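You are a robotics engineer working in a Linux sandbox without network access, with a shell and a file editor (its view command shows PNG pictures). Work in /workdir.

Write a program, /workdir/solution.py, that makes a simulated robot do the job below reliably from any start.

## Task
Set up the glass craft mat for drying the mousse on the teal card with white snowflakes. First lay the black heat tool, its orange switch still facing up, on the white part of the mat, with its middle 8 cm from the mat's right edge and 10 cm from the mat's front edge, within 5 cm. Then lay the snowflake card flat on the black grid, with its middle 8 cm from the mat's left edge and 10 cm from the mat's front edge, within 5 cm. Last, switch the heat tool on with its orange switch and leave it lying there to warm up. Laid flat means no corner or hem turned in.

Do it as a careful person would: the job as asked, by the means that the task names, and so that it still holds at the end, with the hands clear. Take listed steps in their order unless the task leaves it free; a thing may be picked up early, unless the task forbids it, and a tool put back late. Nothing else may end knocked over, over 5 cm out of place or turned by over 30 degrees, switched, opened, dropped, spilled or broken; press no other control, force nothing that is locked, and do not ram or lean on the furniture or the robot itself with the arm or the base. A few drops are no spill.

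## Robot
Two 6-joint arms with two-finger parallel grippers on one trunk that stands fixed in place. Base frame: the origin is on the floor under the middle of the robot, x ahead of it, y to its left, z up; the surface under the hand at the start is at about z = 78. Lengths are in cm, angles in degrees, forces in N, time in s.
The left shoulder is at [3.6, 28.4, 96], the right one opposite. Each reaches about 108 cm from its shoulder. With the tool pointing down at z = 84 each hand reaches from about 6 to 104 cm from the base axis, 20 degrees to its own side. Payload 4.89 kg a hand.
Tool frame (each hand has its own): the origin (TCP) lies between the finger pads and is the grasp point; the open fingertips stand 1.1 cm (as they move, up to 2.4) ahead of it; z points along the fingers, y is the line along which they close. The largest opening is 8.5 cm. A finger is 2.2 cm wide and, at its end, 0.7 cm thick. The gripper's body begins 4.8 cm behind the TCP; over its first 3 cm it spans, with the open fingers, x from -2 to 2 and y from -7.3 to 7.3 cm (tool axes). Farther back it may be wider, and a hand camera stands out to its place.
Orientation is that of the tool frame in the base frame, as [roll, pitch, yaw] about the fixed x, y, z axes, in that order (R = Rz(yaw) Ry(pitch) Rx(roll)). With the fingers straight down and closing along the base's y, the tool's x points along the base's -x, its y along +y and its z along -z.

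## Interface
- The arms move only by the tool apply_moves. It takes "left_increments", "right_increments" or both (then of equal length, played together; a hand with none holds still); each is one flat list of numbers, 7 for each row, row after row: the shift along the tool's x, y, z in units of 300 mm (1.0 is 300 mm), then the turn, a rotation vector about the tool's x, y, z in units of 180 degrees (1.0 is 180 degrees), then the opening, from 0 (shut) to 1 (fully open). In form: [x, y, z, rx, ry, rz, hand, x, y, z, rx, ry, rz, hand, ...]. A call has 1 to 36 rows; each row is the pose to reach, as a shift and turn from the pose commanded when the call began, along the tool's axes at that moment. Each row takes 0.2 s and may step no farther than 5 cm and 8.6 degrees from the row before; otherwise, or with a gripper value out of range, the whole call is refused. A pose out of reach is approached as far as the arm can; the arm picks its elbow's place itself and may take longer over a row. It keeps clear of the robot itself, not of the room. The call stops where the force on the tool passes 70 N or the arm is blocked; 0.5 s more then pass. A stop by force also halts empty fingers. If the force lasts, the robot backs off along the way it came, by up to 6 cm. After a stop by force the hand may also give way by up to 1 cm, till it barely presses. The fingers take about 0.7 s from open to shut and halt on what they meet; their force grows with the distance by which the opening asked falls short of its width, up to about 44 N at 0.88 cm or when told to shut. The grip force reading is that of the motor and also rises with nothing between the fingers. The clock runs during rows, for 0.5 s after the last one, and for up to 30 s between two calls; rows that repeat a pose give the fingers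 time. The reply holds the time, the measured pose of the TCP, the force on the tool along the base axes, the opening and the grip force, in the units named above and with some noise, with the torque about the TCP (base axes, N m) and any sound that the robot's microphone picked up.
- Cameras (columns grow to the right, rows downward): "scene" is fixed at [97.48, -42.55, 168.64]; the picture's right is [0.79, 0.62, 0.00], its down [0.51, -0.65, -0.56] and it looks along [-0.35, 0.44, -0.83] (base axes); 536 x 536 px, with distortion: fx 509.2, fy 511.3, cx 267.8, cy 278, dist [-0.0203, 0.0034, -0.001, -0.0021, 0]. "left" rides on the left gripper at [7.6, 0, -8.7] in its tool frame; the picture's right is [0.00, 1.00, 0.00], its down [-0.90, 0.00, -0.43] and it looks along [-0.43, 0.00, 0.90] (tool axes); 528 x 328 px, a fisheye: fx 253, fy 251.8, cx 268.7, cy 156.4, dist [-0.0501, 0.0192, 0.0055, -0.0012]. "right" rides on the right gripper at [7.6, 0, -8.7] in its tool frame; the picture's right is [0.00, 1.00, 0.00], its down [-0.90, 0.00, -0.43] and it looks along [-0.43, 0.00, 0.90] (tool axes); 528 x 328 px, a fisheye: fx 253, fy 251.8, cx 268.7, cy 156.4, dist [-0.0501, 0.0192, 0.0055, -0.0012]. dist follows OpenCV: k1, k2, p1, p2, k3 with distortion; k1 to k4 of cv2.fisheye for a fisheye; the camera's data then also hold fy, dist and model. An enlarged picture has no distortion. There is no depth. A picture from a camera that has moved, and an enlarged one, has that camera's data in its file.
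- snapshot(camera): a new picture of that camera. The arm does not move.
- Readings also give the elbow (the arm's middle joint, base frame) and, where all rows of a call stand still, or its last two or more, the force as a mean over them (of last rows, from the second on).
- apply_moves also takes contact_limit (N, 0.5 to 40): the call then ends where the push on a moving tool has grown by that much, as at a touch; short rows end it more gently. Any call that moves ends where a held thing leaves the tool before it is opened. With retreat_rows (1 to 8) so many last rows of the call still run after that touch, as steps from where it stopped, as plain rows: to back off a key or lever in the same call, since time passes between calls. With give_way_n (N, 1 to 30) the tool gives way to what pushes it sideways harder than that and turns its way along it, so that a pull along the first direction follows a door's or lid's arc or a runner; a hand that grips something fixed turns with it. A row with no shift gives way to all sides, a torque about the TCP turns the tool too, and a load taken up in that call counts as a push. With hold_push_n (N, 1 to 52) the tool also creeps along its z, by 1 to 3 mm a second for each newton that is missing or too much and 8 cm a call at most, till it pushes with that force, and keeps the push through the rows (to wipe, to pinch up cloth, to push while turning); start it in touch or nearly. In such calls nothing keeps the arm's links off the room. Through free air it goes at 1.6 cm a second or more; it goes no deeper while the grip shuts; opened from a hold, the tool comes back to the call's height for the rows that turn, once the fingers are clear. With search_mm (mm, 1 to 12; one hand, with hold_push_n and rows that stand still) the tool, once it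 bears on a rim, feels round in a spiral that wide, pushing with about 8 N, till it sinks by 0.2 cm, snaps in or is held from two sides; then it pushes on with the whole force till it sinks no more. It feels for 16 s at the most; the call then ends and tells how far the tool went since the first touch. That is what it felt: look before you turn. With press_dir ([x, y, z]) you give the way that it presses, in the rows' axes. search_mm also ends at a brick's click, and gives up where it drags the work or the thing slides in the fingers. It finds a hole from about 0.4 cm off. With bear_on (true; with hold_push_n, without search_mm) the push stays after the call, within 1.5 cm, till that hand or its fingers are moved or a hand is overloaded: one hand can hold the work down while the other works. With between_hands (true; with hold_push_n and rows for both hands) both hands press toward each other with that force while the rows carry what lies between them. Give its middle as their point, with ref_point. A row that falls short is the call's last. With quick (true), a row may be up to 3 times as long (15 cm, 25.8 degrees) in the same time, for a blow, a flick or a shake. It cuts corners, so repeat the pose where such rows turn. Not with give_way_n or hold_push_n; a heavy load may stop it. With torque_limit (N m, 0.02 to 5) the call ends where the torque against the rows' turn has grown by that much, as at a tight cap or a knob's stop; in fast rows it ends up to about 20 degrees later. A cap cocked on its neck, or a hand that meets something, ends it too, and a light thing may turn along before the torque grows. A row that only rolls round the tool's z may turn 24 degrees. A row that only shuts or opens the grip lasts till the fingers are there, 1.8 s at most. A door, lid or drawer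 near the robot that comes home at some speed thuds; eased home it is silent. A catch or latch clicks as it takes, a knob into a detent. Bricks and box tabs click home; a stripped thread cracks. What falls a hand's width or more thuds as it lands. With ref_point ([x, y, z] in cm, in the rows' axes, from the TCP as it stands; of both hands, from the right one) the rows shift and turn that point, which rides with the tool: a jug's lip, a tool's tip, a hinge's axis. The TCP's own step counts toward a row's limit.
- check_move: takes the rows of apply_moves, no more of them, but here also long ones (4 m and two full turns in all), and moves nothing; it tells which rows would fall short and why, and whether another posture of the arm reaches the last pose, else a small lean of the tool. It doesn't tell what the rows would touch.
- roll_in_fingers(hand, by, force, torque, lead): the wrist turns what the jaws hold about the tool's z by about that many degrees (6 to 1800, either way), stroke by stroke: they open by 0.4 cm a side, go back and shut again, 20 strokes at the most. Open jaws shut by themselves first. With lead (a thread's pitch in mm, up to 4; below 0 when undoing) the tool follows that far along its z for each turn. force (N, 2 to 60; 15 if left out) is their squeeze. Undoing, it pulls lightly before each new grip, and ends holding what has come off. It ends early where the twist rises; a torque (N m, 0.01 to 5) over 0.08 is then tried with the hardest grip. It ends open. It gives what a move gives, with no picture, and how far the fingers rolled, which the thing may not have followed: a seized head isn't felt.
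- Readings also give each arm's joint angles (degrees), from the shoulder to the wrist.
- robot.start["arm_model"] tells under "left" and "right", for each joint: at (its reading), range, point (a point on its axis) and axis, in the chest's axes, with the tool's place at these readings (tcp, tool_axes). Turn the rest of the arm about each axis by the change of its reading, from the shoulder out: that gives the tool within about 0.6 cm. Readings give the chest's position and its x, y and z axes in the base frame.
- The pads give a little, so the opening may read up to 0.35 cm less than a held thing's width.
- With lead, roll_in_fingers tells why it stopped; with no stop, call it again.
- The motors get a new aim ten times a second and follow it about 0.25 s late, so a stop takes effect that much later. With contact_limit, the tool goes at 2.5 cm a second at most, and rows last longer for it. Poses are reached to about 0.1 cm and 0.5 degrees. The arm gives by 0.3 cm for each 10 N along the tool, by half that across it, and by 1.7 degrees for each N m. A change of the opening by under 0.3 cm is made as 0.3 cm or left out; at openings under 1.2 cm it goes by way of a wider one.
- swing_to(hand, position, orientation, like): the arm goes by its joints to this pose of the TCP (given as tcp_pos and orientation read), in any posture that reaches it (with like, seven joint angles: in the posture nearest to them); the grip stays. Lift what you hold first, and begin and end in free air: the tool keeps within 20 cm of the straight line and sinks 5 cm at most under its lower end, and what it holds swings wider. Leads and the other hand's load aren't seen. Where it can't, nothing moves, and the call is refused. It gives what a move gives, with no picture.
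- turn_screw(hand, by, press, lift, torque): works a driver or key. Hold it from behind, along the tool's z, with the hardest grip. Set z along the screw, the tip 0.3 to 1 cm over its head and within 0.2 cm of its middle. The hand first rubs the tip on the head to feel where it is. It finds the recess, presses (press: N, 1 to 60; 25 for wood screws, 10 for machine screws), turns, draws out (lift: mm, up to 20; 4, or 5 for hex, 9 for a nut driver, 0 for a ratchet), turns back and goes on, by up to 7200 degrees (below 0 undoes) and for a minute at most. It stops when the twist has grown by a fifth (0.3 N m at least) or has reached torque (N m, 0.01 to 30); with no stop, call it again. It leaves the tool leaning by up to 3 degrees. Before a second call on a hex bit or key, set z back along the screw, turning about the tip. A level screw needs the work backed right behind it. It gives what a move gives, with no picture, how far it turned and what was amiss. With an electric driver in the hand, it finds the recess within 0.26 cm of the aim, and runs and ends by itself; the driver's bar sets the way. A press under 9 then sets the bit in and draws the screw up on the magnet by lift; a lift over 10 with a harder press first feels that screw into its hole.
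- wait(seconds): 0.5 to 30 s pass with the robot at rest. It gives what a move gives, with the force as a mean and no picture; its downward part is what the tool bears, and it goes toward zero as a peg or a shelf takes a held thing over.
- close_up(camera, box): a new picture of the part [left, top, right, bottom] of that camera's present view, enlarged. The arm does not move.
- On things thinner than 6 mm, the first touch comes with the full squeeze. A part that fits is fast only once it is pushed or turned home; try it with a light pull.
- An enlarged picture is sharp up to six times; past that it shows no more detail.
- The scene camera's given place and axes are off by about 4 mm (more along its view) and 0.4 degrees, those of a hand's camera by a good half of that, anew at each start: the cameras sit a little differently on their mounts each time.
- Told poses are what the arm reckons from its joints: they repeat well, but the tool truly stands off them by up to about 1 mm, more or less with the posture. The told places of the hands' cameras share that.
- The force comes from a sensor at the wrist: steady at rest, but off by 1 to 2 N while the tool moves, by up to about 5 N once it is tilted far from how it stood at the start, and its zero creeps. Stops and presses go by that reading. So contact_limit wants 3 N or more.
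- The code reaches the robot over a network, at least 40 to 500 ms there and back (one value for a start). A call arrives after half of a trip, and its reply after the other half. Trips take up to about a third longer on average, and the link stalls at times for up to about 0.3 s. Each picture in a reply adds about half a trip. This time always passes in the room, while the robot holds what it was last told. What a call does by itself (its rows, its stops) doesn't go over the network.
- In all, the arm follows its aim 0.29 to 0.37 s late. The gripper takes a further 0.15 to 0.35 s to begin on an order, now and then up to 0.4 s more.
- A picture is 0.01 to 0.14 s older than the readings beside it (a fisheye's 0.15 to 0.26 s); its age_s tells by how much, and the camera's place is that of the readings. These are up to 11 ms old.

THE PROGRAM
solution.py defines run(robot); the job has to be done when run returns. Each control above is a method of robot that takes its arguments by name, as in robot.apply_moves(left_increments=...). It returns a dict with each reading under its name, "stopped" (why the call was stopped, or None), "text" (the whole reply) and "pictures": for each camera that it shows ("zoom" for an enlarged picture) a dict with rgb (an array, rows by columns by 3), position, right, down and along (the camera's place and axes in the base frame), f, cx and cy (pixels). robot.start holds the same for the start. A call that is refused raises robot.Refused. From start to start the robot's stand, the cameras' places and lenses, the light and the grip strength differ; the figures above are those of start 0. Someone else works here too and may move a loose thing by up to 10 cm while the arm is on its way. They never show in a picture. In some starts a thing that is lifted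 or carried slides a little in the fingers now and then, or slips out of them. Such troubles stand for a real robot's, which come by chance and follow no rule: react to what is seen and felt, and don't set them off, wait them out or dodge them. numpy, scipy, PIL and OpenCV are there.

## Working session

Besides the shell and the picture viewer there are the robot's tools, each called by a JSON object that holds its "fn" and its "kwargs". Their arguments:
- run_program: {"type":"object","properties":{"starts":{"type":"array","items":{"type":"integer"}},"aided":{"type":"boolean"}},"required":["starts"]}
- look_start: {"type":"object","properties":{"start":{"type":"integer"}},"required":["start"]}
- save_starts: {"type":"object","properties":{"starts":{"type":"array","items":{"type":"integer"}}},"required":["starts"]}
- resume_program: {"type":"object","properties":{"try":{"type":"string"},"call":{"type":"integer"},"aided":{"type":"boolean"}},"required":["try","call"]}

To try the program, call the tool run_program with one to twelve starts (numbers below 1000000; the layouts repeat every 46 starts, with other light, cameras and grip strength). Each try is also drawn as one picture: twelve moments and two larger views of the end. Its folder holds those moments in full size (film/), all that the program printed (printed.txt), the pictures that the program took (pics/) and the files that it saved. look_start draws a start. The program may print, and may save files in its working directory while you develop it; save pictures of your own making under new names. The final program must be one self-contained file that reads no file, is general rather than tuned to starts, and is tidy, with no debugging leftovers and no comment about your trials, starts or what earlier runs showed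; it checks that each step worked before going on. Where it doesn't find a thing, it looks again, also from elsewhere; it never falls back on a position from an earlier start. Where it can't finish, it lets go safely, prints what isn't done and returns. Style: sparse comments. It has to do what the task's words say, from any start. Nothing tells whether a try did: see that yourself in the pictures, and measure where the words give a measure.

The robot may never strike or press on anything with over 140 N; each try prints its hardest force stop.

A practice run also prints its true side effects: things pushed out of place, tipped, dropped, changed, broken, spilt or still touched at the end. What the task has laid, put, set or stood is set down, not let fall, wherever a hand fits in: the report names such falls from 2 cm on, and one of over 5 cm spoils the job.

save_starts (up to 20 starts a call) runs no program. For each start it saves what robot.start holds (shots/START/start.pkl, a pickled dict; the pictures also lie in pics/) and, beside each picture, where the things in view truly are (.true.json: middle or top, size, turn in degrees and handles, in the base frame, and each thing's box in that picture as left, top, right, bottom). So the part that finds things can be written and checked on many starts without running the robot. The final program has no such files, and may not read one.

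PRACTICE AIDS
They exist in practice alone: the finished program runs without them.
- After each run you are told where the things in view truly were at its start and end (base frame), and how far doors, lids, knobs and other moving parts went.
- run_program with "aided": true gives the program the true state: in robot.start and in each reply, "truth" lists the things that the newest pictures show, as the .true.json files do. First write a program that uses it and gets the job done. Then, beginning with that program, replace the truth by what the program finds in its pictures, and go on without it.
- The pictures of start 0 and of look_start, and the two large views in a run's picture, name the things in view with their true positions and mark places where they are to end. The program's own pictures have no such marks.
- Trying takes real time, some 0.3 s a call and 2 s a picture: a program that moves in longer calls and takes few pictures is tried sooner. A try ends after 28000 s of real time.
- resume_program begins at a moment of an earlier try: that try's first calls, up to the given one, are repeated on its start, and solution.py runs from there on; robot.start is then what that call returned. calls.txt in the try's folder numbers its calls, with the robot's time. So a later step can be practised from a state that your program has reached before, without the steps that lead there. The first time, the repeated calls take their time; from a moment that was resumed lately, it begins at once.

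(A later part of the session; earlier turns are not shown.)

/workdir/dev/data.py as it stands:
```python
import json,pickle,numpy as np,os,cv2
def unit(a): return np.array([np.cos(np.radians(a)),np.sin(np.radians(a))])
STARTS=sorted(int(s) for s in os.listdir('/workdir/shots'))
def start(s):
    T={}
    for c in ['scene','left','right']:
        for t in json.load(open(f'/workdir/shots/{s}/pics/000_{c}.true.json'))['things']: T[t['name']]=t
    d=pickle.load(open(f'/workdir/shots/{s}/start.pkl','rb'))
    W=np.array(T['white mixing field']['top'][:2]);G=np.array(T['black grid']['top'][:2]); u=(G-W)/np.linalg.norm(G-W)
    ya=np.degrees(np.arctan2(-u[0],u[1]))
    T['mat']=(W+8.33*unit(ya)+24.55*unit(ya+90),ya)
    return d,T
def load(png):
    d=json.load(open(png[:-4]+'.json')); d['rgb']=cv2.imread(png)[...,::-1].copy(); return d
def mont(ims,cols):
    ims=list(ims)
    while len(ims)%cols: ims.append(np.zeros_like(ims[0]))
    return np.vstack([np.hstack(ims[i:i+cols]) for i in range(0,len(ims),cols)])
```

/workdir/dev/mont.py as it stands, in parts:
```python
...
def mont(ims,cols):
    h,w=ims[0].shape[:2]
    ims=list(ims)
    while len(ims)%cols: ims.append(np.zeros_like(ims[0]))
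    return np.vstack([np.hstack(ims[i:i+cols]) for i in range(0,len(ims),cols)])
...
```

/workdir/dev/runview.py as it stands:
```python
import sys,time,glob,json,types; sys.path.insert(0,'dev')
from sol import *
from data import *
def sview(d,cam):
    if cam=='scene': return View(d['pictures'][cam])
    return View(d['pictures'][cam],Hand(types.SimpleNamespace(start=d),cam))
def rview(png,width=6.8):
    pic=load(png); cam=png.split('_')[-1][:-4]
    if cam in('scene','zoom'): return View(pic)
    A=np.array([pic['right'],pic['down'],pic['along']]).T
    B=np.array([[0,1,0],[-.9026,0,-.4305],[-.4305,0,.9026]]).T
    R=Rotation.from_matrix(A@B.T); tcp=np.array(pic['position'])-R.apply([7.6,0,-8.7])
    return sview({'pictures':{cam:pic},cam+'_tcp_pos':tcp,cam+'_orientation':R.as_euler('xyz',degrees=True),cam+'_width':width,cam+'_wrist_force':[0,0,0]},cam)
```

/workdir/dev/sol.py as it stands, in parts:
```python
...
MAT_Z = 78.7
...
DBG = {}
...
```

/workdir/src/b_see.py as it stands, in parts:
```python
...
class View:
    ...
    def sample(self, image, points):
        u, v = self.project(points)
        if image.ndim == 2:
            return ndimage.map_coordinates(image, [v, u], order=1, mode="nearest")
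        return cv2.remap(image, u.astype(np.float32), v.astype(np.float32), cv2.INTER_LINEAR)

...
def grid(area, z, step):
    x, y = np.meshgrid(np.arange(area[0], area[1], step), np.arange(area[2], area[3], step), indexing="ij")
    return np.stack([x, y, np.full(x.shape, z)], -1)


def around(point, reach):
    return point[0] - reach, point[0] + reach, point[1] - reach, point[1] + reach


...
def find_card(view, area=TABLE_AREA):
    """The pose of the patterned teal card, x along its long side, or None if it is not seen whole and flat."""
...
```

View /tmp/m.png

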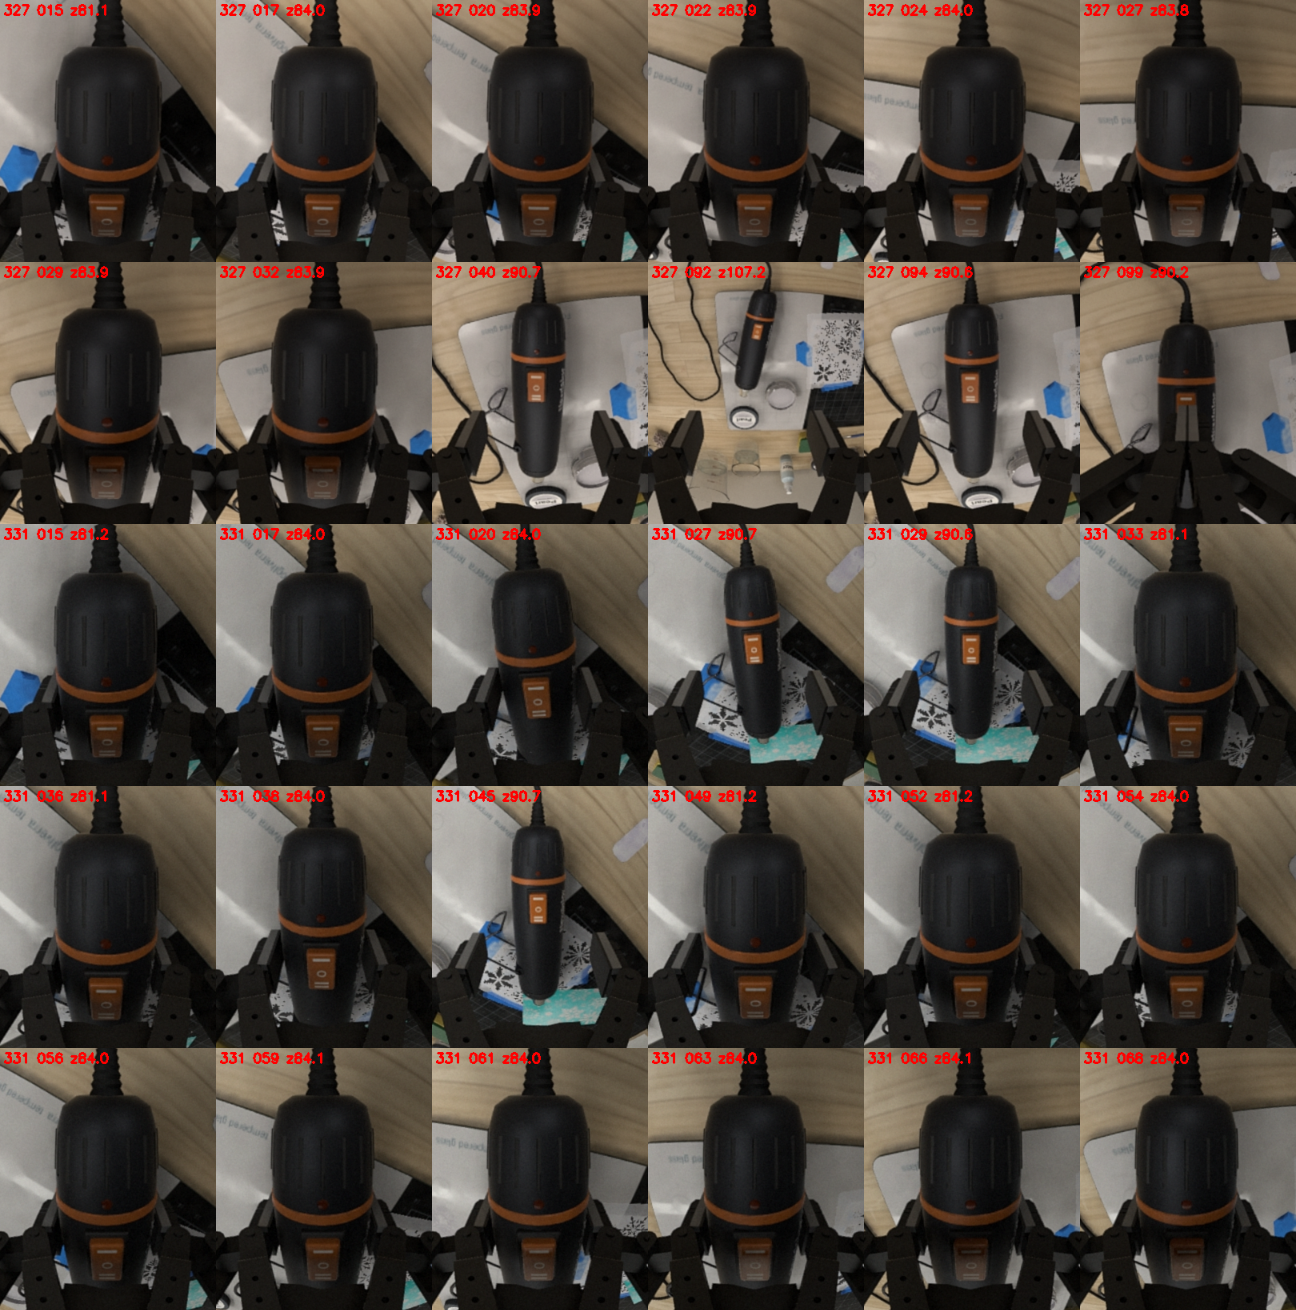

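View /workdir/runs/042_start331/film.png

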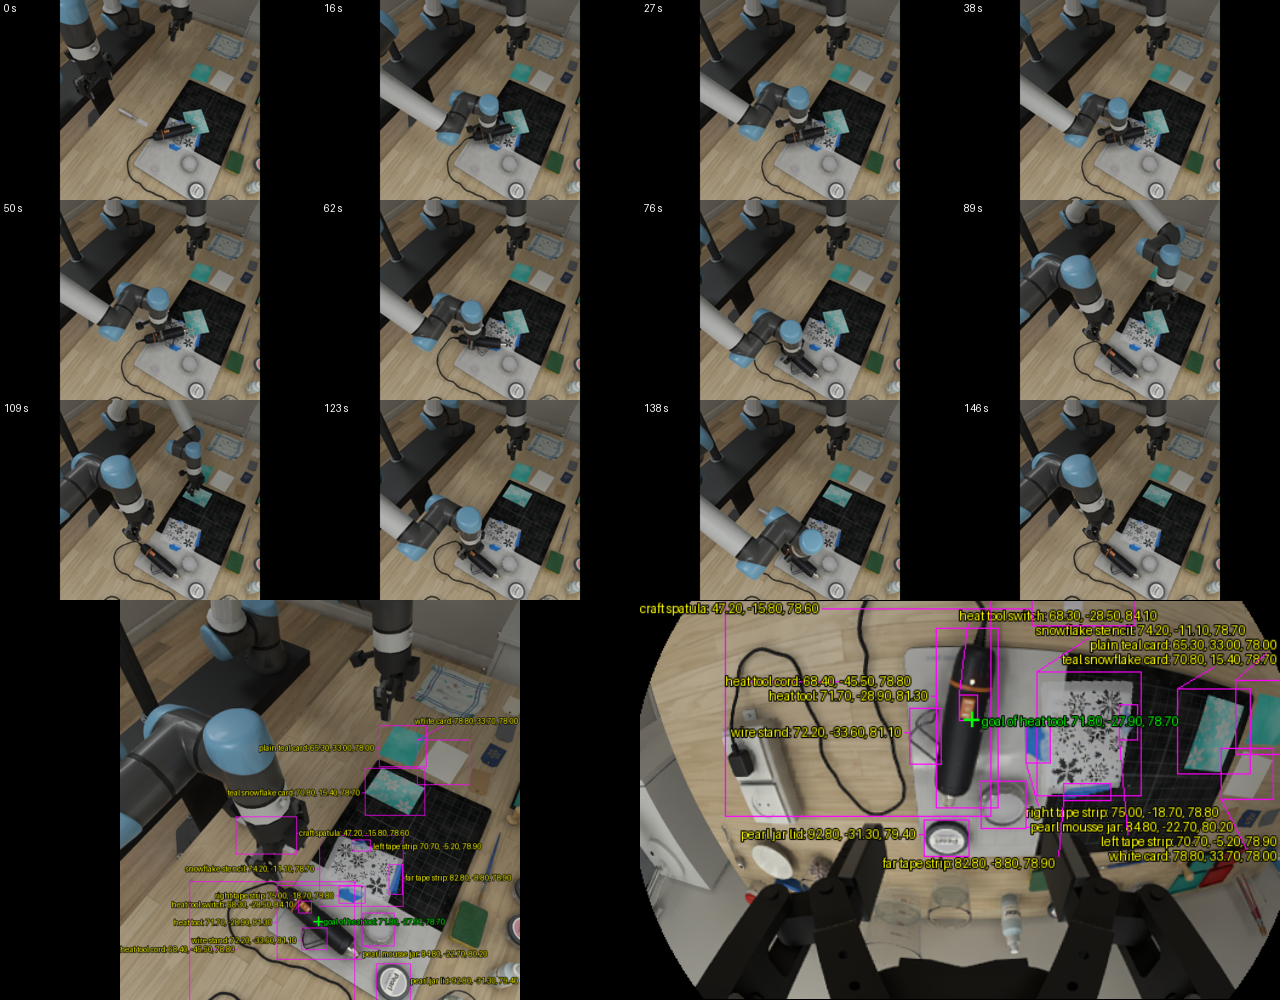

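```bash
cd /workdir && python - <<'EOF'
import sys,glob; sys.path.insert(0,'dev')
from runview import *
ims=[];tops=[]
for p in sorted(glob.glob(f'runs/042_start327/pics/*_left.png'))[3:]:
    v=rview(p,5.0); DBG.clear(); c=find_card(rview(p))
    print(p[-12:],v.hand[0].round(2),c and np.round(c,1)[[0,1,5]])
    im=np.clip(1.4*v.sample(v.rgb,grid(around((75,0),20),MAT_Z,.125)),0,255).astype(np.uint8)[::-1,::-1,::-1].copy()
    cv2.putText(im,f'{p[-12:-9]} z{v.hand[0][2]:.1f}',(4,18),0,0.55,(0,0,255),2); ims.append(im)
cv2.imwrite('/tmp/m.png',mont(ims,4))
EOF
sed -n 36,75p runs/042_start327/calls.txt | tr '\n' ';'
```

```text
046_left.png [76.66 -8.33 93.87] [ 77.   -8.6 -54. ]
050_left.png [76.37 -6.65 81.98] [ 76.8  -9.  -58. ]
055_left.png [75.38 -2.78 81.05] None
058_left.png [70.59  8.93 81.07] None
061_left.png [70.61  8.91 83.42] None
066_left.png [71.89  8.4  93.92] [ 73.    7.4 -18. ]
069_left.png [72.32  7.76 93.81] [ 73.    7.4 -18. ]
073_left.png [74.06  6.31 81.89] [ 73.    7.4 -18. ]
078_left.png [73.86  6.53 81.04] [ 73.    7.6 -18. ]
081_left.png [73.84  7.2  81.04] [72.8  8.  -6. ]
084_left.png [73.86  7.2  83.44] [72.8  8.2 -6. ]
089_left.png [71.8   8.41 93.86] [72.6  8.  -6. ]
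095_left.png [ 66.8    8.62 108.65] [72.8  8.  -4. ]
36 49.7 s snapshot;37 52.9 s apply_moves;38 53.0 s snapshot;39 55.4 s apply_moves;40 58.0 s apply_moves;41 58.1 s snapshot;42 63.4 s apply_moves;43 64.7 s apply_moves;44 66.6 s apply_moves;45 66.8 s snapshot;46 73.0 s apply_moves;47 73.1 s snapshot;48 75.5 s apply_moves;49 76.8 s apply_moves;50 76.9 s snapshot;51 78.9 s apply_moves;52 80.6 s apply_moves;53 82.4 s apply_moves;54 82.5 s snapshot;55 84.4 s apply_moves;56 84.5 s snapshot;57 87.0 s apply_moves;58 89.6 s apply_moves;59 89.7 s snapshot;60 94.8 s apply_moves;61 96.1 s apply_moves;62 97.4 s apply_moves;63 97.5 s snapshot;64 100.1 s apply_moves;65 100.2 s snapshot;66 102.7 s apply_moves;67 104.0 s apply_moves;68 104.1 s snapshot;69 106.1 s apply_moves;70 107.4 s apply_moves;71 109.1 s apply_moves;72 109.2 s snapshot;73 111.8 s apply_moves;74 111.9 s snapshot;75 114.5 s apply_moves;
```

View /tmp/m.png

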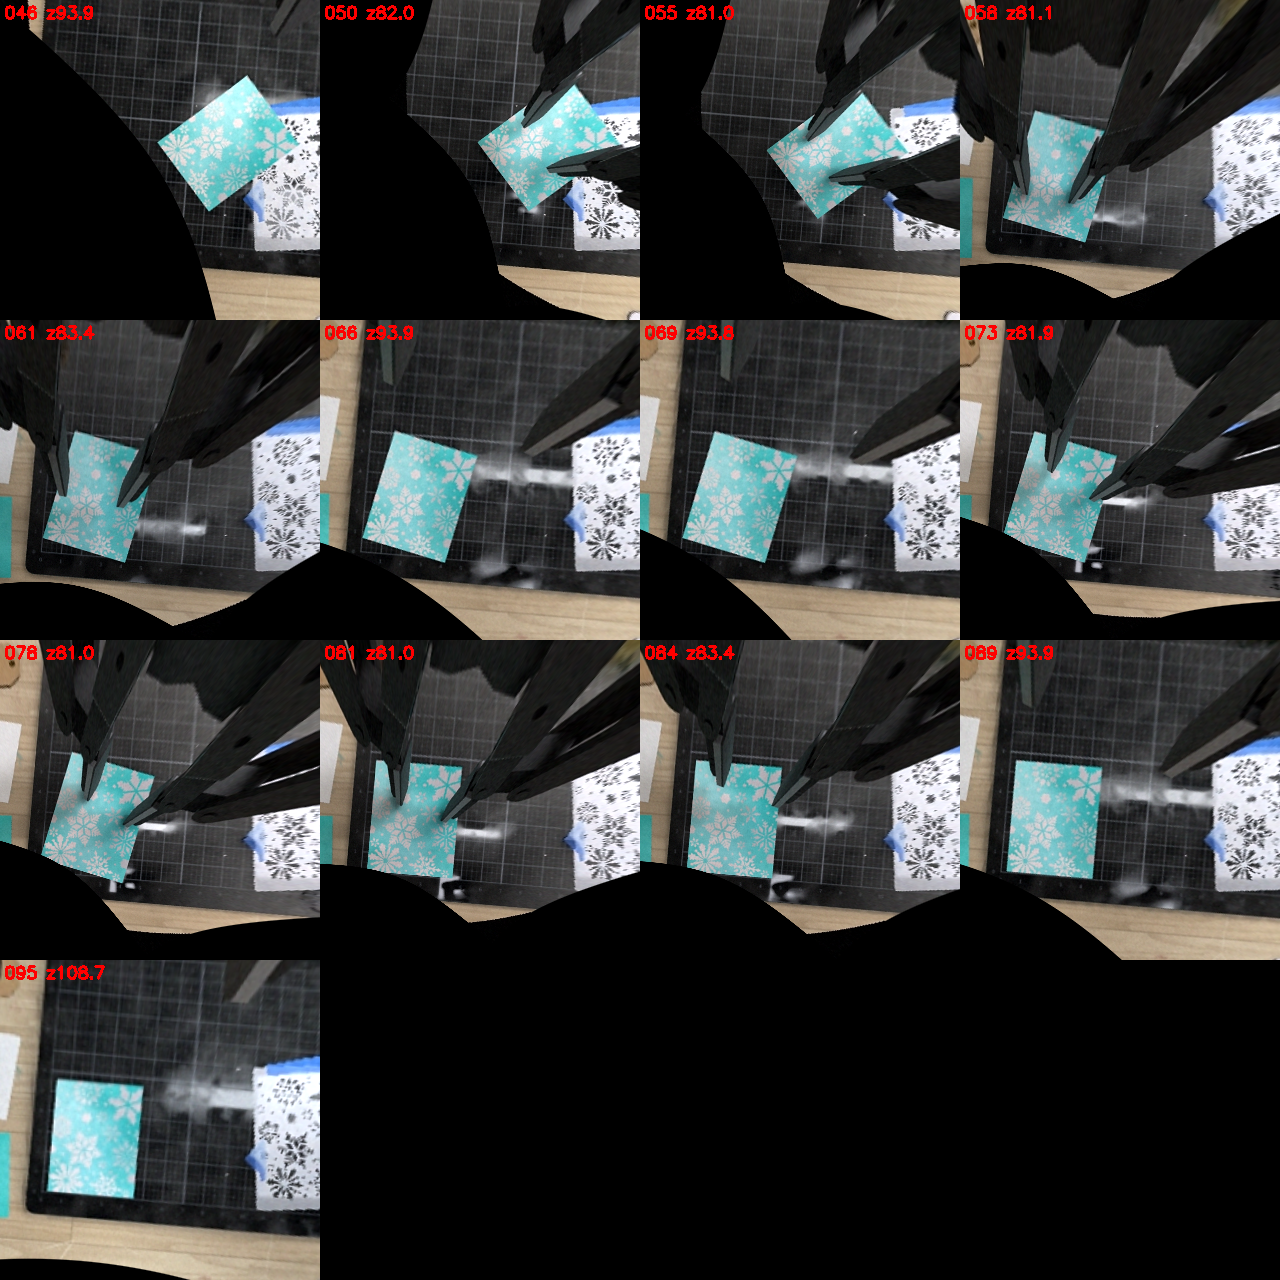

